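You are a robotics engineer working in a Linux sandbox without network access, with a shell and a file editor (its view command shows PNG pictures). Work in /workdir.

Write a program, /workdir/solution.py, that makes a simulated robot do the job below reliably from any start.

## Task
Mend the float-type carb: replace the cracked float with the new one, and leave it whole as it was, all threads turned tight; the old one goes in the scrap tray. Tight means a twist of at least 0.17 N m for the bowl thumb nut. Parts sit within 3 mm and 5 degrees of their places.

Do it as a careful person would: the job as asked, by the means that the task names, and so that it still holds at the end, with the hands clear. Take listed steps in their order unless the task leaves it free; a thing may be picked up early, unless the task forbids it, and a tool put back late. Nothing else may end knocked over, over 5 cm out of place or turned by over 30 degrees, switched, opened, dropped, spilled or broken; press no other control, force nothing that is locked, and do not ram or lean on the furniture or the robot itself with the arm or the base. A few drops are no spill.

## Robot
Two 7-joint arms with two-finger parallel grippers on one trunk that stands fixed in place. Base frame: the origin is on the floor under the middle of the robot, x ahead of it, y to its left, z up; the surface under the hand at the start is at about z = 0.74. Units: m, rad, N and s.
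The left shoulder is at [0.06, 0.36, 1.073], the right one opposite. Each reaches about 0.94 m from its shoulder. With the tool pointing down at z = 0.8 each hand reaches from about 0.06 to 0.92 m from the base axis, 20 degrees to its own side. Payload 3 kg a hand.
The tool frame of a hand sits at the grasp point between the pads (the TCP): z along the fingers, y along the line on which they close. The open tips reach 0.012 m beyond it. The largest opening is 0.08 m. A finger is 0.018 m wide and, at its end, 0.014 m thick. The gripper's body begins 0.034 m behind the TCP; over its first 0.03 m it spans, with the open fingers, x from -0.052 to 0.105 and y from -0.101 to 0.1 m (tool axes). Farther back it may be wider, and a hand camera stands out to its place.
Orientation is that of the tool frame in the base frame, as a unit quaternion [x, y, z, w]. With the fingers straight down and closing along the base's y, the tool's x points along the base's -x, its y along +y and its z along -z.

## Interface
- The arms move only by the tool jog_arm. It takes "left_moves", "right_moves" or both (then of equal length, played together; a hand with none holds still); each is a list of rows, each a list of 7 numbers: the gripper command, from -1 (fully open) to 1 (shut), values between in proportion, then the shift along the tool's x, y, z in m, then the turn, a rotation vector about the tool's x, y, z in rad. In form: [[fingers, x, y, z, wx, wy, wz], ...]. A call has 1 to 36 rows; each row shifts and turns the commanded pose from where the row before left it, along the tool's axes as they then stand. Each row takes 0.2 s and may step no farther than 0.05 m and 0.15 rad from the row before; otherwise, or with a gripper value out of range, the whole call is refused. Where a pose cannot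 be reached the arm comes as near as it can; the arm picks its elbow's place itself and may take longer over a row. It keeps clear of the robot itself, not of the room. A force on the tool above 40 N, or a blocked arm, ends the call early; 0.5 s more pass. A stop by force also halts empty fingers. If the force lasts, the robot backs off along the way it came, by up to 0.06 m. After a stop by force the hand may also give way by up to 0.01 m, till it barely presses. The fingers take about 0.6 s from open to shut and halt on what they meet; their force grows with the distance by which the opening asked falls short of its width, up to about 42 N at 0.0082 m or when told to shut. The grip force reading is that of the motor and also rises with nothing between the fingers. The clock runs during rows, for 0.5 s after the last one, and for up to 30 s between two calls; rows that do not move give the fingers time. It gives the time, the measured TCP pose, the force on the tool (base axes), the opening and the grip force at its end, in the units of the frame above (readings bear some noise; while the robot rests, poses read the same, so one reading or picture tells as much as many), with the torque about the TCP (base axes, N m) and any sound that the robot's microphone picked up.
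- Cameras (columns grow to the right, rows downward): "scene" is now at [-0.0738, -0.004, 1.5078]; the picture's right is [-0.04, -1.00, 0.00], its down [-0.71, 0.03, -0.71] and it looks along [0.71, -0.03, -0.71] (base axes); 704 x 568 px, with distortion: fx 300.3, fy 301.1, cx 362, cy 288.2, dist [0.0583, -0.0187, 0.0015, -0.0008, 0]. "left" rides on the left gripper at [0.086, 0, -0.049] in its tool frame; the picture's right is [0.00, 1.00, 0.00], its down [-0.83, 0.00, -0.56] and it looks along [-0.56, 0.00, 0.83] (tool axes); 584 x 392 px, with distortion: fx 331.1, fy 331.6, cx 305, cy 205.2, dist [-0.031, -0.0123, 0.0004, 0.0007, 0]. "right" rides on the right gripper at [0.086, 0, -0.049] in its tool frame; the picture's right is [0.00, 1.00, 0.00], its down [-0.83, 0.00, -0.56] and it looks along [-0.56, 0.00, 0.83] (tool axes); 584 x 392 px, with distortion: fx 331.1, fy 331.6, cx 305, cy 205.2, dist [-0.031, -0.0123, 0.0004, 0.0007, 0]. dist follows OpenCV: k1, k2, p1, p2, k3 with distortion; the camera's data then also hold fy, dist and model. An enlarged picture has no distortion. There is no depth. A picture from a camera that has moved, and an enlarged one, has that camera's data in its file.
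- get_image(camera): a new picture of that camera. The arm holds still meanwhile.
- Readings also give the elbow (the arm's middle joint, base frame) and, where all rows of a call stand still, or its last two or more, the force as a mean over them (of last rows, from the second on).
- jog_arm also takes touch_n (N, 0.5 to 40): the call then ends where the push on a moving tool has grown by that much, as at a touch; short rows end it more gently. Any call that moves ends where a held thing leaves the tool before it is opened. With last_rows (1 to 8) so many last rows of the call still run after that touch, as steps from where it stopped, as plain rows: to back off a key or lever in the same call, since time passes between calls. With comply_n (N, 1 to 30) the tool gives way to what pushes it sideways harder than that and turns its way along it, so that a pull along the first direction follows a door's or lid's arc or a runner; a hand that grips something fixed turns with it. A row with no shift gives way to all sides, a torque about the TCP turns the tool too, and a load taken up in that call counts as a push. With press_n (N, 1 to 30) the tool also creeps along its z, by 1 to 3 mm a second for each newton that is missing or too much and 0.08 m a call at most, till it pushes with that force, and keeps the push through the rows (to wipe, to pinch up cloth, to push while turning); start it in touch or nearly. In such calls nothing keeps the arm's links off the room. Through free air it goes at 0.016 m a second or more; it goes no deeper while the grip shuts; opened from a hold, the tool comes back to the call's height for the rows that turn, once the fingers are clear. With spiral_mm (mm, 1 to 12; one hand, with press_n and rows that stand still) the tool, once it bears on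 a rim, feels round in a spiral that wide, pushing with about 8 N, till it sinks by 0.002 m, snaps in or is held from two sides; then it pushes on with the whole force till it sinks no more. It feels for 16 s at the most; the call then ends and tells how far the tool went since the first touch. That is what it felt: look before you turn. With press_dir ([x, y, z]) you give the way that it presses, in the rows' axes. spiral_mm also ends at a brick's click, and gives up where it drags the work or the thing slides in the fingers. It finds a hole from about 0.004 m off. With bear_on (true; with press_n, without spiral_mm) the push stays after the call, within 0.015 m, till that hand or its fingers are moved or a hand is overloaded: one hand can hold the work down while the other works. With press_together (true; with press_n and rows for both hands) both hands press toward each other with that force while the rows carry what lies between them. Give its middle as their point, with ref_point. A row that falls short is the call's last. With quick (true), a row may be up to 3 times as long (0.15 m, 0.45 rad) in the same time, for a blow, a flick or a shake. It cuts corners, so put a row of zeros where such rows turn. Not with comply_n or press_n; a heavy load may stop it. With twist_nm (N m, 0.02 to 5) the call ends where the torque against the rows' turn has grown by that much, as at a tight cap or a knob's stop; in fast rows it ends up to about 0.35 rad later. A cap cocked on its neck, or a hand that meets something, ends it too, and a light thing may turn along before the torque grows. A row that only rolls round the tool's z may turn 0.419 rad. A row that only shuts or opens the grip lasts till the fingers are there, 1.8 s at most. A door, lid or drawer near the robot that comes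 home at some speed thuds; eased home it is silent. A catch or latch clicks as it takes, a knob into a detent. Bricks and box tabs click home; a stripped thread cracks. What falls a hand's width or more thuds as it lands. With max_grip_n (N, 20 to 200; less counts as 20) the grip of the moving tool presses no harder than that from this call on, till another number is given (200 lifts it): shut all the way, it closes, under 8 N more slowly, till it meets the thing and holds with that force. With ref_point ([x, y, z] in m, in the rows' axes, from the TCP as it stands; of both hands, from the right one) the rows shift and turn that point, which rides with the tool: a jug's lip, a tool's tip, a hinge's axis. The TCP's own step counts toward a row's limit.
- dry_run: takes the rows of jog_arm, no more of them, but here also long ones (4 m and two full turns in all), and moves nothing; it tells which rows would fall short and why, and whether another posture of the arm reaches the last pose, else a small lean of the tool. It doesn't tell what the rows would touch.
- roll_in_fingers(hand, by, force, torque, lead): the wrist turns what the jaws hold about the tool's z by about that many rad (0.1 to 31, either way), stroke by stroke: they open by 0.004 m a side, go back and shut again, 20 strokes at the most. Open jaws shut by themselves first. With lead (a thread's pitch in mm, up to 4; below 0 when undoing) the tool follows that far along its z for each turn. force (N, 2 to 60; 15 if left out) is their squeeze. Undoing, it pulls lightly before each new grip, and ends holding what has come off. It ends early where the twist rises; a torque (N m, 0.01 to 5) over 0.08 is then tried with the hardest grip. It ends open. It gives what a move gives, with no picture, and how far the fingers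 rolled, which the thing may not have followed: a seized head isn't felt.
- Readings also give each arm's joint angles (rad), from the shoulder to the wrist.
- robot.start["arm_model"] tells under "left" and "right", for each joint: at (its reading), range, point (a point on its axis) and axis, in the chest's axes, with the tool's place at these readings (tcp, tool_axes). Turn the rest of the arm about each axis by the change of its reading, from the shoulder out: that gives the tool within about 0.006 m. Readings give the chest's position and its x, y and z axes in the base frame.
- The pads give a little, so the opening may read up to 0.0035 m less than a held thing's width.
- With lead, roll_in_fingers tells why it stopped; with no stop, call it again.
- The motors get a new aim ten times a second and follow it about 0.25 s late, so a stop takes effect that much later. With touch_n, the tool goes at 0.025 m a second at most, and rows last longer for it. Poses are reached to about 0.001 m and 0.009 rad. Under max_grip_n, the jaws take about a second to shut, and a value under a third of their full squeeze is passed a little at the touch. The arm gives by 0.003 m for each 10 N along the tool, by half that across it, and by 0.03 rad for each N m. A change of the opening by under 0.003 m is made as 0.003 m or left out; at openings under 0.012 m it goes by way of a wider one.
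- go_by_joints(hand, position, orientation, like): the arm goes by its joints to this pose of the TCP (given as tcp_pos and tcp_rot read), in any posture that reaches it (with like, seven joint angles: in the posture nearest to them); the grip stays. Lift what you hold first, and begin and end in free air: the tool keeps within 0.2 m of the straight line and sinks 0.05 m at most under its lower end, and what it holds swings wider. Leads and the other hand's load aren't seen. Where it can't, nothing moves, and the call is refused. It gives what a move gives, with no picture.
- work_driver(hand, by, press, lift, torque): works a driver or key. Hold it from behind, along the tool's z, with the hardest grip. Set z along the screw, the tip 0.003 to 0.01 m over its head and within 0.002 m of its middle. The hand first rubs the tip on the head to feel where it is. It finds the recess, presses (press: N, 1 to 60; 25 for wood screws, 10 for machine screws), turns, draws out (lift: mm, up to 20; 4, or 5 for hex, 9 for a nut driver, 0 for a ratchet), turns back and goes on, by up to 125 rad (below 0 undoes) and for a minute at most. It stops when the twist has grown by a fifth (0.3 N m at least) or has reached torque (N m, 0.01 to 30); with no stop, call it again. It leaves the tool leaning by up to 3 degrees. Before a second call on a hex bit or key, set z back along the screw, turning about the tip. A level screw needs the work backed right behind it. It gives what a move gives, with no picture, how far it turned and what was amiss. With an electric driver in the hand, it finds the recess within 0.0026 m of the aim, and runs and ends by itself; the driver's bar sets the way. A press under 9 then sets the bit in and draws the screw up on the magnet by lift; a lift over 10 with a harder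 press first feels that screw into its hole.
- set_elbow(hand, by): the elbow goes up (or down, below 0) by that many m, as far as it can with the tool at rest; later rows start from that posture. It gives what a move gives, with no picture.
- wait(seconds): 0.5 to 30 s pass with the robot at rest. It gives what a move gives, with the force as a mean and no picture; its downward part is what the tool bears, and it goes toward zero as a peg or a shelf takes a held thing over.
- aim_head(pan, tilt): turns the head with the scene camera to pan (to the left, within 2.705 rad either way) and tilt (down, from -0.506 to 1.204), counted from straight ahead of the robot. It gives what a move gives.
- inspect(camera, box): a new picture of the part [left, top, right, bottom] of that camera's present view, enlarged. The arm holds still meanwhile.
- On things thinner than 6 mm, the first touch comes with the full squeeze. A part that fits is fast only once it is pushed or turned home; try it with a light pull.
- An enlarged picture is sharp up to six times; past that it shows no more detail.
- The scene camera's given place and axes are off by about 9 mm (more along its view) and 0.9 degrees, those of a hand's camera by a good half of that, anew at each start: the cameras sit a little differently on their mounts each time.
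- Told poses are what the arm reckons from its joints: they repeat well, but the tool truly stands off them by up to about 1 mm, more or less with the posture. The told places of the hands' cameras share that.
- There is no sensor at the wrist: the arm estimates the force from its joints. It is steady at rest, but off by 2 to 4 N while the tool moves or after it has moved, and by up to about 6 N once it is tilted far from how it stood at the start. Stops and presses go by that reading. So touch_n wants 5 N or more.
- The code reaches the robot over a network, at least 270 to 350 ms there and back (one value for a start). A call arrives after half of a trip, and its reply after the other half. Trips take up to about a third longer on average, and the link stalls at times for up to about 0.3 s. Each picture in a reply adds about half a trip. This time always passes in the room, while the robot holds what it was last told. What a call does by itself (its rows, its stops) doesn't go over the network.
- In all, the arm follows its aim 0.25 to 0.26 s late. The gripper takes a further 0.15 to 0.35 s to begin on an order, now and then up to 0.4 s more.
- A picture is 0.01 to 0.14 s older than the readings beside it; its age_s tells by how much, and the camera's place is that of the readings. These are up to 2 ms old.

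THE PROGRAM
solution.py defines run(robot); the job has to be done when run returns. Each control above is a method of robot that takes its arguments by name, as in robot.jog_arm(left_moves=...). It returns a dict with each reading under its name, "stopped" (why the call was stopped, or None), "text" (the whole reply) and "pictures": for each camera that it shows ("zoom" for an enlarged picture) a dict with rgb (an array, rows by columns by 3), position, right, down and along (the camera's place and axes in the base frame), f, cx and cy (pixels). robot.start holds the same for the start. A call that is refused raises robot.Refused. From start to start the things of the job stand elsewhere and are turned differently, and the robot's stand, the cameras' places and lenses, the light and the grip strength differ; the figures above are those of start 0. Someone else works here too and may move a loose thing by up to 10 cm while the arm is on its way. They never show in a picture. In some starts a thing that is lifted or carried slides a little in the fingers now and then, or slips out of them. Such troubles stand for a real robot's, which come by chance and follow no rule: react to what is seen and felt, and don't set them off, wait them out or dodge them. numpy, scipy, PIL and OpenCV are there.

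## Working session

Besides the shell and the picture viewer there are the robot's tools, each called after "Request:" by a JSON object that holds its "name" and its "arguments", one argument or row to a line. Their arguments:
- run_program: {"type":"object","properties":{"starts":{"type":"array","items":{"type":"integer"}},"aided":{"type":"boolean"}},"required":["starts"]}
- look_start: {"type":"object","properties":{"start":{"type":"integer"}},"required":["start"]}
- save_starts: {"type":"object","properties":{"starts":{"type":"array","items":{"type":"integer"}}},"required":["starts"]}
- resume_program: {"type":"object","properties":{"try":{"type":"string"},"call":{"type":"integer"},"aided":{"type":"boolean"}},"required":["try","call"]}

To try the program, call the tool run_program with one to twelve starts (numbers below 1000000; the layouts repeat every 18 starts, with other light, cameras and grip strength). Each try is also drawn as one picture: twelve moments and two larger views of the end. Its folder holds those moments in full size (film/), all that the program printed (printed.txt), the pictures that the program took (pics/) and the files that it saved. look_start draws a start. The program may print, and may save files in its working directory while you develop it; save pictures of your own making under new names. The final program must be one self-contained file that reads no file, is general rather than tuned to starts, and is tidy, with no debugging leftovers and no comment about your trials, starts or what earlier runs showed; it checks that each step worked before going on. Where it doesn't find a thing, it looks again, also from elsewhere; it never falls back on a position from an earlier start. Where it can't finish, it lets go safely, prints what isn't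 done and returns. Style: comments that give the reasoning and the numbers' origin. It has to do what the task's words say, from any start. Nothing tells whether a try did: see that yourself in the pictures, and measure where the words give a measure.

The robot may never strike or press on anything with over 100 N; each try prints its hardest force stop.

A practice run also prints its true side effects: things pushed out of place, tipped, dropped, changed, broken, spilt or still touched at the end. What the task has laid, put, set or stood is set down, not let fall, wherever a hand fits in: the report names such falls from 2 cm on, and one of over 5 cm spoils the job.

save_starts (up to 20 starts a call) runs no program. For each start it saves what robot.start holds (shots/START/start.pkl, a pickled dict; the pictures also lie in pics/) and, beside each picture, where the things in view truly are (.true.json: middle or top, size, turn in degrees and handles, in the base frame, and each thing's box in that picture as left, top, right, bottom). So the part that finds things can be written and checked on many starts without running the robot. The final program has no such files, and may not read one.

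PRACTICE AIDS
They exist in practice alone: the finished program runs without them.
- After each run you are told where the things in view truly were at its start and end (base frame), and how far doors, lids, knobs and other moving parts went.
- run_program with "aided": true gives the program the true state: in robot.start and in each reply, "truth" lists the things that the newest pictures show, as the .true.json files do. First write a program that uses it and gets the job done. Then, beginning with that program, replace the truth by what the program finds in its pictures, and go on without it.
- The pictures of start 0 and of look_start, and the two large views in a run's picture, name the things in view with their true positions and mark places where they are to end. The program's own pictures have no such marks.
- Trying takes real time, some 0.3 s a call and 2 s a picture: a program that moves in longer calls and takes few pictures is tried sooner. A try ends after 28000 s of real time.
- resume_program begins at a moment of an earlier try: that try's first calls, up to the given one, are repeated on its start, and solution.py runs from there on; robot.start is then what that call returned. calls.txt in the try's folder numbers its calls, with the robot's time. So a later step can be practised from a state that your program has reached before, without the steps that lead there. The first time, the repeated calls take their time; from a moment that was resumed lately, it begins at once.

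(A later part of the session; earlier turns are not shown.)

```bash
cd /workdir; sed -n 1250,1660p dev/main.py
```

```text
        for hand, tilt, yaw in product(self.hands, (0.0, 0.35, -0.35, 0.7, *TILTS), yaws):
            pos, rot = grasp_point(part, yaw, tilt), orientation(yaw, tilt)
            axis = rot.inv().apply(part.axis)
            if not hand.yaws[0] <= yaw <= hand.yaws[1] or abs(axis[1]) > 0.2 or not hand.reaches(pos, rot):
                continue
            room = clearance(points, pos, rot, part.opening)
            if room < -0.001:
                continue
            cost = np.interp(room, [0, 0.004, 0.02], [5, 0.8, 0]) + 0.02 * abs(yaw) + 3 * abs(axis[1])
            cost += (2 if part.upright else 0.3) * abs(tilt) + 3 * best_release(part, axis)[0]
            cost += 2 * self.repeats(part, hand, yaw, tilt) + 0.2 * (hand is not self.hand)
            if to_carb:
                cost += 0.5 * (not self.fit_to_mount(hand, part, yaw, tilt))
            elif part is self.old:
                cost += 0.5 * (not self.reaches_tray(hand))
            options.append((cost, hand, pos, yaw, tilt))
        for _, hand, pos, yaw, tilt in sorted(options, key=lambda option: option[0]):
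            if tilt == 0 or hand.can_go(pos, yaw, tilt):
                return hand, yaw, tilt
        return None

    def rake(self, part):
        """Draws a part 0.03 out of a tight spot, under the shut fingertips: the pads grip it better than the bench."""
        hand, points, top = self.hand, self.obstacles(part.base, part), part.top
        low = points[points[:, 2] < top[2] + 0.01]
        shares = np.linspace(0, 1, 4)[:, None]
        options = []
        for way in circle(0.03, 12):
            free = [apart(low, top + shift).min(initial=0.06) - part.radius for shift in shares[1:] * way]
            if min(free) < -0.002 or not hand.reaches(top + way):
                continue
            # Both fingers may bear on the part, or only one: its end is 0.014 thick.
            for yaw, tilt, aside in product(np.arange(*hand.yaws, 0.2), (0.0, 0.4, *TILTS), (0, -0.012, 0.012)):
                rot = orientation(yaw, tilt)
                pos = top - rot.apply([-0.009 * np.sign(tilt), aside, TIP])
                if not hand.reaches(pos, rot) or clearance(points, pos, rot, 0) <= 0:
                    continue
                room = min(clearance(points, pos + shift, rot, 0) for shift in shares * way)
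                merit = min(room, 0.006) + 0.1 * (free[-1] - abs(aside)) - 0.002 * abs(tilt)
                if room > 0:
                    options.append((merit - 0.01 * self.repeats(part, hand, yaw, tilt), way, pos, yaw, tilt))
        for _, way, pos, yaw, tilt in sorted(options, key=lambda option: -option[0]):
            if hand.can_go(pos, yaw, tilt):
                self.tried.append((part.pos, hand, yaw, tilt))
                hand.set_opening(0)
                self.travel(at(pos, self.table + TRAVEL), yaw, tilt)
                if hand.feel_to(pos + 0.004 * UP) and hand.touch_down(0.012):
                    hand.play(hand.route(hand.pos + way, yaw, tilt, 0.004), press_n=4,
                              press_dir=hand.rot.inv().apply(-UP).tolist())
                    part.disturbed = True
                hand.rise(self.table + TRAVEL)
                hand.set_opening(0.06)
                return

    def close_on(self, part):
        """Shuts the fingers with their full 42 N, and notes how the part sits in them; False if they missed it."""
        hand = self.hand
        hand.jaws(0, max_grip_n=42)
        if not hand.holds(part):
            hand.jaws(part.opening)
            part.disturbed = True
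            return False
        # The jaws centre the part along the closing line and square it to them.
        middle, axis = orientation(*hand.aim).inv().apply([part.middle - hand.pos, part.axis]) * [1, 0, 1]
        self.hold = Hold(middle, axis / np.linalg.norm(axis), part.heading - hand.yaw)
        hand.load = part
        return True

    def take(self, part, to_carb):
        """One try at picking a part up from where it lies."""
        if part is self.new and part.upright:
            self.travel(self.over(part.pos))
            self.measure(part)
        grasp = self.choose_grasp(part, to_carb)
        if grasp is None or len(self.tries_at(part)) % 4 == 3:  # after three failed grasps, it is shifted
            self.tried.append((part.pos, None, 0.0, 0.0))
            if part.base[2] < self.table + 0.012:
                self.rake(part)
            return False
        hand, yaw, tilt = grasp
        self.use(hand)
        if not hand.calibrated:
            self.look_from(at(part.pos, self.table + 0.24))
            if not self.calibrate(part):
                return False
        hand.set_opening(part.opening)
        self.travel(at(grasp_point(part, yaw, tilt), self.table + TRAVEL), yaw, tilt)

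        # Someone may move the part while the arm is on its way, so it is looked at from above and again from 12 mm.
        # If it was found anew where such a look had missed it, it is only hidden from here, and is taken unseen.
        hidden = any(apart(place, part.pos) < 0.003 for place in self.missed)
        if not hidden and not self.measure(part):
            self.missed.append(part.pos)
            return False
        self.tried.append((part.pos, hand, yaw, tilt))
        pos = grasp_point(part, yaw, tilt)
        if not hand.feel_to(at(pos, part.top[2] + finger_depth(tilt) + 0.012)):
            return False
        if not hidden:
            _, sighting = self.look_closely(part)
            if sighting is None or apart(sighting.pos, part.pos) > 0.002:
                self.missed.append(self.tried.pop()[0])
                return False
        if not hand.feel_to(pos + 0.003 * UP):
            return False
        if part is self.washer:
            # It is only 4 mm thick, so the fingertips feel for the floor and shut 1 mm over it.
            touched = hand.touch_down(0.006)
            hand.settle((hand.pos if touched else pos) + MM * UP)
        else:
            hand.go(pos)
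        return self.close_on(part)

    def grip_on_stud(self, part, yaw):
        hand = self.use(self.worker)
        pos = at(self.carb, part.pos[2] + part.grip)
        hand.set_opening(part.opening)
        self.travel(at(pos, self.table + TRAVEL), yaw)
        if not hand.feel_to(pos + 0.002 * UP):
            return False
        hand.go(pos)
        return self.close_on(part)

    def take_off(self, part):
        """One try at lifting a part off the stud. One that binds is let go before it slides, as it does at 20 N."""
        hand = self.worker
        if not self.grip_on_stud(part, hand.yaws[0] if part is self.nut else 0.0):
            return False
        if part is self.nut and not self.unscrew():
            return False
        if not hand.go(at(self.carb, self.table + STUD_TIP + part.grip + 0.006), touch_n=15):
            hand.jaws(part.opening)
            return False
        return True

    # ------------------------------------------------ leaving parts

    def release_point(self, part, place, yaw, tilt):
        """Where the TCP is when the held part touches a level place."""
        middle, axis = orientation(yaw, tilt).apply([self.hold.middle, self.hold.axis])
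        return place + part.depth(axis) * UP - middle

    def set_down(self, part, place, yaw, tilt=0.0):
        """Lowers the held part onto a level place and lets go only once it bears there."""
        hand, pos = self.hand, self.release_point(part, place, yaw, tilt)
        self.travel(at(pos, self.table + TRAVEL), yaw, tilt)
        hand.feel_to(pos + 0.008 * UP)
        # A part can slide down by no more than the 18 mm that the fingers overlap it; a higher touch is another thing.
        if not hand.touch_down(0.016) or hand.pos[2] - pos[2] > 0.018:
            return False
        part.disturbed = not part.upright or abs(hand.pos[2] - pos[2]) > 0.003
        part.pos, part.axis, part.heading = place, UP, hand.yaw + self.hold.heading
        hand.jaws(part.width + 0.008)
        return True

    def park(self, part):
        """Sets the held part down, as upright as it can, on bare bench in front of the carb."""
        hand = self.hand
        users = [hand, self.worker if part is not self.old else self.hands[0]]
        quarters, tilt = best_release(part, self.hold.axis)
        tilts = {tilt, *(TILTS if quarters else [0.0])}  # there has to be room for the next grasp as well

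        def roomy(place, yaw):
            return all(clearance(points, self.release_point(part, place, yaw, t), orientation(yaw, t), part.opening)
                       > 0.015 for t in tilts)

        # At 0.13 from the stud the gripper's body, 0.1 to either side, is clear of the carb at any yaw.
        for x, y in ((-0.13, 0), (-0.22, 0.1), (-0.22, -0.1), (-0.13, 0), (-0.28, 0)):
            wanted = self.carb + [x, y, 0]
            self.travel(at(wanted, self.table + TRAVEL) + [-0.02, 0, 0])
            cells = grid(wanted, 0.2, 0.002)
            room = bare_room(hand.look(), cells, self.table, 0.002)
            # An open finger takes up 0.022 beside the part. A place where taking it has just failed is not used again.
            places = at(cells[::4, ::4][room[::4, ::4] > part.radius + 0.022], self.table)
            places = [place for place in places[np.argsort(apart(places, wanted))]
                      if apart(place, wanted) < 0.16 and all(user.reaches(place + part.grip * UP) for user in users)
                      and all(apart(place, before) > 0.04 for before, *_ in self.tried[-2:])]
            points = self.obstacles(wanted, part)
            for yaw in hand.side * np.array([0.0, -0.8, 0.8, -1.6, -2.4, -3.1]):
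                place = next((place for place in places if roomy(place, yaw)), None)
                if place is not None and all(hand.can_go(self.release_point(part, place, yaw, t), yaw, t)
                                             for t in tilts if t):
                    if self.set_down(part, place, yaw, tilt):
                        return
                    break
        raise Stuck(f'no free place was found for the {part.name}')

    def scrap(self, part):
        """Sets the held part down in the middle of the tray, at the yaw that leaves the fingers the most room."""
        hand = self.hand
        for _ in range(3):
            self.find_tray()
            if not self.reaches_tray(hand):
                break
            place = self.tray[0] + TRAY_FLOOR * UP
            points = self.obstacles(place, part)
            yaw = max(np.arange(*hand.yaws, 0.1), key=lambda y: min(
                clearance(points, place + part.grip * UP, orientation(y), part.width + 0.008), 0.012) - 0.001 * abs(y))
            if self.set_down(part, place, yaw):
                return
        self.park(part)

    def put_on(self, part):
        """Lowers the held part over the stud to its seat. If it will not go, it is parked to be gripped afresh."""
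        hand = self.hand
        # The nut needs the wrist's whole turn ahead of it; the other parts go back turned as they were.
        yaw = hand.yaws[1] if part is self.nut else self.mounting_yaw(self.hold.heading) or 0.0
        origin = self.release_point(part, self.carb, yaw, 0.0)

        def height():
            """That of the part's foot over the bench."""
            return hand.pos[2] - origin[2]

        self.travel(origin + (STUD_TIP + 0.015) * UP, yaw)
        hand.feel_to(origin + (STUD_TIP + 0.005) * UP)
        hand.settle(origin + (STUD_TIP + 0.005) * UP)
        # The nut sinks only 1.5 mm onto its thread. The others sink 11 mm or more past whatever they could catch on.
        goal, slack = (THREAD_START, 0.001) if part is self.nut else (part.seat, 0.005)
        for _ in range(3):
            hand.touch_down(height() - goal + 0.004, TOUCH)
            if height() < goal + slack:
                break
            if part is self.new and height() < KEY_TOP + 0.004:
                self.feel_for_key(origin[2] + KEY_TOP - 0.006)
            else:
                hand.play(np.zeros((2, 6)), press_n=TOUCH, spiral_mm=2.5)
        if height() > goal + 0.005 or part is self.nut and not self.screw_on():
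            hand.go(at(hand.pos, origin[2] + STUD_TIP + 0.008), touch_n=15)
            self.park(part)
        else:
            part.pos = self.seat(part)
            hand.jaws(part.width + 0.01)

    def feel_for_key(self, sunk):
        """Turns the float to and fro under a light push, ever wider, till the hand has sunk to that height."""
        hand, start = self.hand, self.hand.yaw
        for tenths in (*range(1, 4), *range(4, -8, -1), *range(-8, 9)):
            if hand.pos[2] < sunk:
                break
            hand.roll(hand.yaw - start - tenths / 10, pace=0.025, press_n=6)

    def key_error(self):
        return wrap(self.new.heading - self.key_direction)

    def trim(self):
        """Turns the seated float to the middle of its play on the key, which is no more than 0.12 rad each way."""
        if self.grip_on_stud(self.new, 0.0):
            self.hand.roll(np.clip(self.key_error(), -0.12, 0.12), pace=0.02)
            self.hand.jaws(self.new.width + 0.01)

    # ------------------------------------------------ the thread

    def comes_away(self):
        """Pulls at the held nut; True if it follows. The arm gives 3 mm for 10 N, so 4 mm are a light pull."""
        hand = self.hand
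        before = hand.pos[2]
        hand.play([[0, 0, -0.002, 0, 0, 0]] * 2)
        free = hand.pos[2] - before > 0.0015
        if not free:
            hand.play([[0, 0, 0.004, 0, 0, 0]])
        return free

    def grip_anew(self, yaw, z):
        """Lets go of the nut, turns back to a yaw and grips it again."""
        hand = self.hand
        hand.jaws(self.nut.width + 0.011)
        hand.roll(hand.yaw - yaw)
        hand.go(at(self.carb, z))
        hand.jaws(0)
        return hand.holds(self.nut)

    def unscrew(self):
        """Undoes the held nut, whose 6.5 turns of thread take 9 strokes; True once it is off and in the fingers.

        Over the last 4 mm each stroke ends with a pull, so that a nut that is already free is not let go.
        """
        hand, nut = self.hand, self.nut
        low, high = hand.yaws
        for stroke in range(12):
            if stroke and not self.grip_anew(low, nut.pos[2] + nut.grip):
                break
            before = hand.yaw
            hand.roll(before - high, PITCH)
            nut.pos = nut.pos + PITCH * (hand.yaw - before) / (2 * np.pi) * UP
            if nut.pos[2] > self.table + STUD_TIP - 0.004 and self.comes_away() and hand.holds(nut):
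                hand.load = nut
                return True
        hand.jaws(nut.width + 0.011)
        return False

    def screw_on(self):
        """Starts the held nut on its thread and runs it down; False if the thread would not catch."""
        hand, nut = self.hand, self.nut
        low, high = hand.yaws
        for _ in range(3):
            hand.roll(hand.yaw - low, PITCH, press_n=5)
            if not self.comes_away():
                break
            hand.roll(hand.yaw - high)
            hand.touch_down(0.008, TOUCH)
        else:
            return False
        # The torque reading wanders by 0.2 N m, so a stop counts only where the strokes add up to the seat's depth.
        height = self.table + THREAD_START - 0.5 * PITCH
        for _ in range(14):
            self.grip_anew(high, max(height, self.seat(nut)[2]) + nut.grip)
            before = hand.yaw
            ran = hand.roll(before - low, PITCH, twist_nm=0.25)
            height -= PITCH * (before - hand.yaw) / (2 * np.pi)
            if not ran and height < self.seat(nut)[2] + 0.0015:
                break
        return True

    def tighten(self):
        """Turns the nut till the pads slip on it, and then tests it.

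        At 42 N on the nut's 12 mm radius they slip at 0.3 to 0.4 N m, which is safely over the 0.17 asked for and
        spares the thread. The nut counts as tight only if a twist of 0.22 N m then comes up with hardly any turning.
        """
        hand = self.worker
        if self.grip_on_stud(self.nut, np.mean(hand.yaws) + 1.2):
            hand.load = None
            hand.roll(1.2, pace=0.15)
            reply = hand.call('roll_in_fingers', hand=hand.name, by=3.0, force=42, torque=0.22, lead=PITCH / MM)
            self.tight = bool(reply['stopped']) and abs(reply['fingers rolled']) < 0.6
            hand.jaws(self.nut.width + 0.011)

    # ------------------------------------------------ the steps

    def move(self, part, goal):
        """One try at taking a part and bringing it to its goal, or at least to a better place and pose."""
        if not (self.take_off(part) if self.on_carb(part) else self.take(part, goal == 'carb')):
            return
        hand = self.hand
        if goal == 'tray' and part.upright and hand.aim[1] == 0 and self.reaches_tray(hand):
            self.scrap(part)
        elif goal == 'carb' and not self.on_carb(part) and self.fit_to_mount(hand, part, *hand.aim):
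            self.put_on(part)
        else:
            self.park(part)

    def arrived(self, part, goal):
        if goal == 'tray' and not self.on_carb(part):
            self.find_tray()  # it is loose too, and may have been moved since it was last seen
        return {'carb': self.seated(part), 'tray': self.in_tray(part.middle), 'bench': self.on_bench(part)}[goal]

    def bring(self, part, goal):
        """Brings a part to the 'bench', the 'tray' or the 'carb', and returns only when it has been seen there."""
        self.tried, self.missed = [], []
        # Righting a part and handing it over take up to five tries; the rest is for slips and misses.
        for attempt in range(20):
            if attempt % 5 == 4:
                self.surveys = []  # they may be out of date, or hold a false point that bars the best grasp
            if attempt or not self.on_carb(part):
                self.find(part)
            try:
                if not self.arrived(part, goal):
                    self.move(part, goal)
                elif goal == 'carb' and part is self.new and abs(self.key_error()) > np.radians(2.5):
                    self.trim()  # to half of the 5 degrees that the task allows
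                elif goal == 'carb' and part is self.nut and not self.tight:
                    self.tighten()
                else:
                    return
            except Dropped:
                print(f'The {part.name} slipped out of the fingers.')
                part.pos, part.axis, part.disturbed = at(self.hand.pos, self.table), UP, True
                self.hand.set_opening(0.06)
        raise Stuck(f'the {part.name} could not be brought to the {goal}')

    def withdraw(self):
        """Lays down what is still held and takes the hand clear."""
        hand = self.hand
        if hand is None:
            return
        if hand.load:
            with suppress(Stuck, Dropped, self.robot.Refused):
                self.park(hand.load)
        if hand.load:
            # With no bare place in sight, the part is still lowered by touch, so that it does not fall.
            hand.load = None
            hand.rise(self.table + TRAVEL)
            hand.feel_to(at(self.carb, hand.pos[2]) + [-0.15, 0, 0])
            hand.touch_down(hand.pos[2] - self.table)
        hand.jaws(max(hand.width + 0.008, 0.03))
        self.rest(hand)


def run(robot):
    job = Job(robot)
    steps = [('take the thumb nut off', job.nut, 'bench'),
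             ('take the washer off', job.washer, 'bench'),
             ('take the bowl off', job.bowl, 'bench'),
             ('lay the cracked float in the scrap tray', job.old, 'tray'),
             ('fit the new float', job.new, 'carb'),
             ('put the bowl back', job.bowl, 'carb'),
             ('put the washer back', job.washer, 'carb'),
             ('screw the thumb nut on tight', job.nut, 'carb')]
    try:
        job.learn_place()
        while steps:
            job.bring(*steps[0][1:])
            del steps[0]
        print('The new float is in, the thumb nut is tight and the cracked float lies in the scrap tray.')
    except Exception as trouble:  # whatever ends the work, a held part still has to be laid down
        print(f'Stopped: {trouble!r}. Not done:', '; '.join(words for words, _, _ in steps))
    job.withdraw()
```

```bash
cd /workdir; cat build.sh scen.sh hl.sh rc.sh lib.sh; cat dev/scen.py; ls runs/036_start1; cat runs/036_start1/printed.txt | head -40
```

```text
#!/bin/bash
cat dev/main.py dev/debug.py > solution.py; python -c "import ast;ast.parse(open('solution.py').read())"
#!/bin/bash
# usage: scen.sh 'python lines'
cat dev/main.py dev/debug.py dev/scen.py > solution.py; echo "$1" >> solution.py; python -c "import ast;ast.parse(open('solution.py').read())"
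#!/bin/bash
# outline of a run: steps only.  usage: hl.sh run [from] [to]
awk -v a=${2:-0} -v b=${3:-9999} '$1>=a && $1<=b' runs/$1/log.txt | grep -vE '^ *[0-9]+ +[0-9.]+ +\. ' | grep -vE "bare_room|stereo|< take|> find|find_tray|comes_away = False" | sed 's/   */ /g; s/ \[[0-9].[0-9]s\]//; s/lean=\[ *-\?0\. *-\?0\. *\]//; s/float64//g; s/ tilt0//' | cut -c1-${4:-150}
#!/bin/bash
# recovery outline of runs
for r in runs/$1*; do echo "== $r"; grep -E "SABOTAGE|STUCK|RECOV|ON SEAT|spot_on_stud.*True|DROP|POSE|REJECTED|> rake|JOINTS|unwind|choose_grasp|> set_down|can_go.*False|identify = False|Error|spot_on_top|> put_on|> bring" $r/log.txt | sed 's/   */ /g; s/ \[[0-9]*.[0-9]s\]//; s/float64//g; s/^ *\([0-9]*\) [0-9.]* /\1 /' | grep -E "${2:-.}" | cut -c1-${3:-190}; done
L () 
{ 
    awk -v a=$2 -v b=$3 '$1>=a && $1<=b' runs/$1/log.txt | sed 's/   */ /g' | cut -c1-${4:-170}
}


# ================= practice scenario: the hand lets parts fall on purpose =================
class _Enough(Exception): pass
_put_on, _learn = Job.put_on, Job.learn_place
def _scenario(off, plan, seed):
    """plan: (part's attribute, number of drops, sampler(rng) -> (offset from the carb, tilt))"""
    state = {}
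    def put_on(self, part):
        if state['left'] == 0:
            _say('RECOVERED', part.name); self.park(part); raise _Enough
        state['left'] -= 1
        offset, tilt = state['sampler'](state['rng']); hand = self.hand; pos = self.carb + offset
        self.travel(at(pos, self.table + TRAVEL), 0.0)
        hand.go(pos, state['rng'].uniform(-0.6, 0.3) * hand.side, tilt, touch_n=15) if tilt == 0 else hand.go(pos, state['rng'].uniform(-0.6, 0.3) * hand.side, tilt)
        _say('SABOTAGE', part.name, offset, tilt)
        hand.jaws(0.07); hand.rise(self.table + TRAVEL); hand.go(hand.pos, 0.0)
        state['dropped'] = True
        raise Stuck('sabotage')
    def learn_place(self):
        state['rng'] = np.random.default_rng([int(abs(self.robot.start['left_tcp_pos'][0]) * 1e4), seed])
        _learn(self)
        for name in off: self.bring(getattr(self, name), 'bench')
        for name, count, sampler in plan:
            part = getattr(self, name); state.update(left=count, sampler=sampler)
            while True:
                state['dropped'] = False
                try: self.bring(part, 'carb')
                except _Enough: break
                except Stuck as e:
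                    if not state['dropped']: _say('STUCK', e); print('STUCK', e); self.hand.jaws(0.07); self.hand.rise(self.table + TRAVEL); break
                    part.pos, part.axis, part.disturbed = at(self.hand.pos, self.table), UP, True
                else:
                    _say('ON SEAT'); self.bring(part, 'bench')
        raise Stuck('scenario over')
    Job.put_on, Job.learn_place = put_on, learn_place
def _near(rng):
    a, r = rng.uniform(-1.5, 1.5), rng.uniform(0.0, 0.06)
    return np.array([-r * np.cos(a), r * np.sin(a), 0.16]), 0.0
def _flip(rng):
    return np.array([rng.uniform(-0.25, -0.2), rng.uniform(-0.05, 0.05), rng.uniform(0.11, 0.13)]), 1.1
def _place(off, name, spots):
    """Sets a part down at given places (functions of the job), then has it brought back."""
    def learn_place(self):
        _learn(self)
        for n in off: self.bring(getattr(self, n), 'bench')
        part = getattr(self, name)
        for spot in spots:
            self.tried, self.missed = [], []
            for attempt in range(12):
                if attempt % 5 == 4: self.surveys = []
                self.find(part)
                if self.take(part, True): break
            else:
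                _say('STUCK'); break
            _say('RECOVERED', attempt)
            if spot is None: break
            pos, yaw = spot(self); _say('SABOTAGE', pos)
            hand = self.hand; self.travel(at(pos, self.table + TRAVEL), yaw); hand.go(pos, touch_n=8); hand.jaws(0.026)
            part.pos, part.axis, part.disturbed = at(pos, self.table), UP, True
        raise Stuck('scenario over')
    Job.learn_place = learn_place
def _by_tray(job):
    mid, turn = job.tray
    walls = [mid + about_z(turn + k * np.pi / 2).apply([0.062, s, 0]) for k in range(4) for s in (-0.025, 0, 0.025)]
    p = min((w for w in walls if job.floor(w) == job.table and apart(w, job.carb) > 0.08), key=lambda w: apart(w, job.carb + [-0.07, 0, 0]))
    return p + 0.05 * UP, 0.0
def _on_plate(y, x=-0.01):
    return lambda job: (job.carb + [x, y, 0.135], 0.0)
def _in_front(job): return job.carb + [-0.052, 0.0, 0.075], 0.0
def _lay(off, plan):
    """Lays parts at given places (functions of the job and the part), then has them brought to the bench."""
    def learn_place(self):
        _learn(self)
        for n in off: self.bring(getattr(self, n), 'bench')
        for name, spot in plan:
            part = getattr(self, name); self.tried, self.missed = [], []
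            for attempt in range(6):
                self.find(part)
                try:
                    if not self.take(part, True): continue
                    if self.hand is not self.worker or not part.upright: self.park(part); continue
                    pos = self.hand.nearest(spot(self) + (part.grip + 0.015) * UP); _say('SABOTAGE', name, pos)
                    hand = self.hand; self.travel(at(pos, self.table + TRAVEL), 0.0); hand.go(pos, touch_n=8); hand.jaws(part.opening)
                    break
                except Dropped: part.pos, part.axis, part.disturbed = at(self.hand.pos, self.table), UP, True
            part.pos, part.axis, part.disturbed = at(self.hand.pos, self.table), UP, True
            try: self.bring(part, 'bench'); _say('RECOVERED', part.pos)
            except Stuck as e: _say('STUCK', e); print('STUCK', name, e); break
        raise Stuck('scenario over')
    Job.learn_place = learn_place
def _atop(name, dx=0.002): return lambda job: getattr(job, name).top + [dx, 0.001, 0]
def _in_tray(job): return job.tray[0] + [0.01, 0.01, 0.02]
calls.txt
film
film.png
log.txt
pics
printed.txt
solution.py
views.pkl
Stopped: Stuck('the thumb nut was not found'). Not done: take the thumb nut off; take the washer off; take the bowl off; lay the cracked float in the scrap tray; fit the new float; put the bowl back; put the washer back; screw the thumb nut on tight
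t 590.6 calls 376
```

```bash
cd /workdir; cat dev/debug.py; for s in 1 15 7; do echo == $s; cat runs/036_start$s/printed.txt | cut -c1-200 | head -30; done
```

```text
# ================= practice-only logging =================
import pickle as _pk, traceback as _tb, time as _tm
np.set_printoptions(precision=4, suppress=True, linewidth=220)
_L = dict(views=[], text=[], t=0.0, truth={}, depth=0, calls=0)
_NAMES = {'thumb nut': 'bowl thumb nut', 'fibre washer': 'fiber washer'}
def _say(*a):
    _L['text'].append(f"{_L['calls']:3d} {_L['t']:6.1f} " + ' ' * _L['depth'] + ' '.join(str(x) for x in a))
def _s(x):
    if isinstance(x, Part): return x.name
    if isinstance(x, Hand): return x.name
    if isinstance(x, View): return f"v{getattr(x,'id','?')}"
    if isinstance(x, Sighting): return f"S({x.pos} ax={x.axis.round(2)} e={x.edges:.2f} c={x.colour:.2f})"
    if isinstance(x, (float, np.floating)): return f'{x:.4g}'
    if isinstance(x, np.ndarray): return str(x) if x.size < 8 else f'<{x.shape}>'
    if isinstance(x, (tuple, list)): return '(' + ','.join(_s(y) for y in x[:3]) + ')' if len(x) < 6 else f'<{len(x)}>'
    if callable(x): return 'fn'
    return str(x)
def _true(part):
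    t = _L['truth'].get(_NAMES.get(part.name, part.name))
    return '' if t is None else f"TRUE {t['centre'][:2]} z{t['foot_top_z']} yaw{t['yaw']} tilt{t['tilt']}"
class _Proxy:
    def __init__(s, robot): s._r = robot; s.start = robot.start; s.Refused = robot.Refused
    def __getattr__(s, name):
        f = getattr(s._r, name)
        def call(**k):
            r = f(**k); _L['calls'] += 1
            if 't' in r: _L['t'] = r['t']
            if r.get('pictures'): _L['truth'] = {t['name']: t for t in r.get('truth', []) if 'centre' in t}
            if name == 'roll_in_fingers': _say('roll', k, {a: b for a, b in r.items() if not a.startswith(('left', 'right', 'chest', 'head', 'text', 'truth', 'pictures'))})
            if name == 'jog_arm':
                h = 'left' if 'left_moves' in k else 'right'; rows = k[h + '_moves']
                o = {a: b for a, b in k.items() if not a.endswith('moves')}
                R = Rot.from_quat(r[h + '_tcp_rot']); ax = R.apply(UP); y = R.apply([0, 1, 0])
                _say('.', h[0], len(rows), o or '', np.array(r[h + '_tcp_pos']), f"y{np.arctan2(-y[0],y[1]):.2f} ax{ax[0]:.3f},{ax[1]:.3f}", 'F', r[h + '_wrist_force'], 'Tz', r[h + '_torque'][2],
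                     'w', r[h + '_gripper_width'], 'j', *np.round(r[h + '_joint angles'][:3], 1), 'STOP ' + r['stopped'][8:90] if r['stopped'] else '')
                for l in r['text'].split('\n'):
                    if not l.startswith(('t:', 'left_', 'right_', 'chest', 'head pan', 'left joints allow', 'right joints allow', 'stops so far', 'stopped in')): _say('   |', l[:200])
            return r
        return call
_vinit = View.__init__
def _view_init(self, picture, *a, **k):
    _vinit(self, picture, *a, **k)
    if _L.get('lens') is not None and any(picture['rgb'] is r for r in _L['lens']): return
    self.id = len(_L['views'])
    p = {a: b for a, b in picture.items() if a != 'rgb'}
    _L['views'].append(dict(pic=p, jpg=cv2.imencode('.jpg', picture['rgb'][..., ::-1], [1, 96, cv2.IMWRITE_JPEG_SAMPLING_FACTOR, cv2.IMWRITE_JPEG_SAMPLING_FACTOR_444])[1].tobytes(), tool=self.tool.as_quat(),
                            mount=a[1] if len(a) > 1 else np.zeros(6), wood=self.wood, truth=_L['truth'], call=_L['calls'], uses=[],
                            hand=getattr(_L['job'].hand, 'name', None), tcp=getattr(_L['job'].hand, 'pos', None)))
View.__init__ = _view_init
def _trace(owner, name, enter=True):
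    f = owner[name] if isinstance(owner, dict) else getattr(owner, name)
    def g(*a, **k):
        args = a if isinstance(owner, dict) else a[1:]
        head = name + ' ' + ' '.join(_s(x) for x in args)
        if enter: _say('>', head)
        _L['depth'] += 1; t0 = _tm.process_time()
        try: r = f(*a, **k)
        finally: _L['depth'] -= 1
        part = next((x for x in args if isinstance(x, Part)), None); view = next((x for x in args if isinstance(x, View)), None)
        if view is not None and hasattr(view, 'id'):
            _L['views'][view.id]['uses'].append((name, [x.name if isinstance(x, Part) else x[:8] if isinstance(x, list) else x for x in args if not isinstance(x, View) and not callable(x)], vars(r) if isinstance(r, Sighting) else r if name != 'stereo' else None))
            _L['views'][view.id]['wood'] = view.wood
        if not enter or r is not None: _say('<', name if enter else head, '=', _s(r), _true(part) if part is not None and not enter else '', f'[{_tm.process_time()-t0:.1f}s]' if not enter else '')
        return r
    if isinstance(owner, dict): owner[name] = g
    else: setattr(owner, name, g)
for _n in ('locate', 'plate_direction', 'notch_direction', 'find_carbs', 'find_tray', 'stereo', 'bare_room', 'locate_on_edge'):
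    if _n in globals(): _trace(globals(), _n, False)
_fit = fit
def fit(view, part, pos, spread, *k):
    r = _fit(view, part, pos, spread, *k)
    if hasattr(view, 'id'): _L['views'][view.id]['uses'].append(('fit', [part.name, pos, spread], vars(r)))
    return r
_solve = solve_mount
def solve_mount(sights, top):
    r = _solve(sights, top)
    if len(sights) > 6: _say('mount', (r[0][:3] * 1e3).round(2), np.degrees(r[0][3:]).round(2), r[1], round(r[2], 1))
    return r
for _n in ('spot_on_stud', 'choose_grasp', 'comes_away'): _trace(Job, _n, False)
_trace(Hand, 'can_go', False); _trace(Hand, 'unwind')
_note = Job.note_pose
def _note_pose(self, part, middle, axis):
    ok = _note(self, part, middle, axis)
    if ok: _say('POSE', part.name, middle, '->', part.middle, part.axis.round(2), _true(part))
    else: _say('REJECTED', part.name, middle, axis.round(2), _true(part))
    return ok
Job.note_pose = _note_pose
_crossing = crossing
def crossing(eyes, points):
    r = _crossing(eyes, points); _say('crossing', r[0], round(r[1] * 1e3, 1)); return r
for _n in [n for n in vars(Job) if n in ('measure_carb', 'calibrate', 'find_tray', 'find', 'take', 'take_off', 'set_down', 'park', 'scrap', 'put_on', 'unscrew', 'screw_on', 'bring', 'tighten', 'trim', 'feel_for_key', 'spot', 'identify', 'spot_on_top', 'withdraw', 'rake')]: _trace(Job, _n)
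_call = Hand.call
def _hand_call(self, tool, **k):
    part, before = self.load, self.pos
    try: return _call(self, tool, **k)
    except Dropped:
        _say('DROP', part.name, 'between', before, self.pos); print('DROP', _L['calls'], part.name, before.round(3), self.pos.round(3)); raise
Hand.call = _hand_call
_jinit = Job.__init__
def _job_init(self, robot):
    _L['job'] = self; _L['lens'] = [robot.start['pictures'][h]['rgb'] for h in ('left', 'right')]
    _jinit(self, robot)
Job.__init__ = _job_init
_run = run
def run(robot):
    try: _run(_Proxy(robot))
    except Exception:
        _say(_tb.format_exc()); print(_tb.format_exc()[-500:])
    finally:
        j = _L['job']
        open('log.txt', 'w').write('\n'.join(_L['text']) + '\n')
        _pk.dump(dict(views=_L['views'], surveys=j.surveys, carb=j.carb, table=j.table, facing=j.facing, mounts={h.name: h.mount for h in j.hands}), open('views.pkl', 'wb'))
        print('t', _L['t'], 'calls', _L['calls'])
== 1
Stopped: Stuck('the thumb nut was not found'). Not done: take the thumb nut off; take the washer off; take the bowl off; lay the cracked float in the scrap tray; fit the new float; put the bowl back; 
t 590.6 calls 376
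== 15
DROP 105 fibre washer [ 0.541 -0.064  0.901] [ 0.539 -0.065  0.766]
The fibre washer slipped out of the fingers.
DROP 147 fibre washer [ 0.494 -0.031  0.9  ] [ 0.493 -0.032  0.782]
DROP 200 fibre washer [ 0.52 -0.    0.9 ] [ 0.527 -0.04   0.901]
Stopped: Stuck('scenario over'). Not done: take the thumb nut off; take the washer off; take the bowl off; lay the cracked float in the scrap tray; fit the new float; put the bowl back; put the washer
t 1330.4 calls 862
== 7
Stopped: Stuck('scenario over'). Not done: take the thumb nut off; take the washer off; take the bowl off; lay the cracked float in the scrap tray; fit the new float; put the bowl back; put the washer
t 1586.8 calls 1121
```

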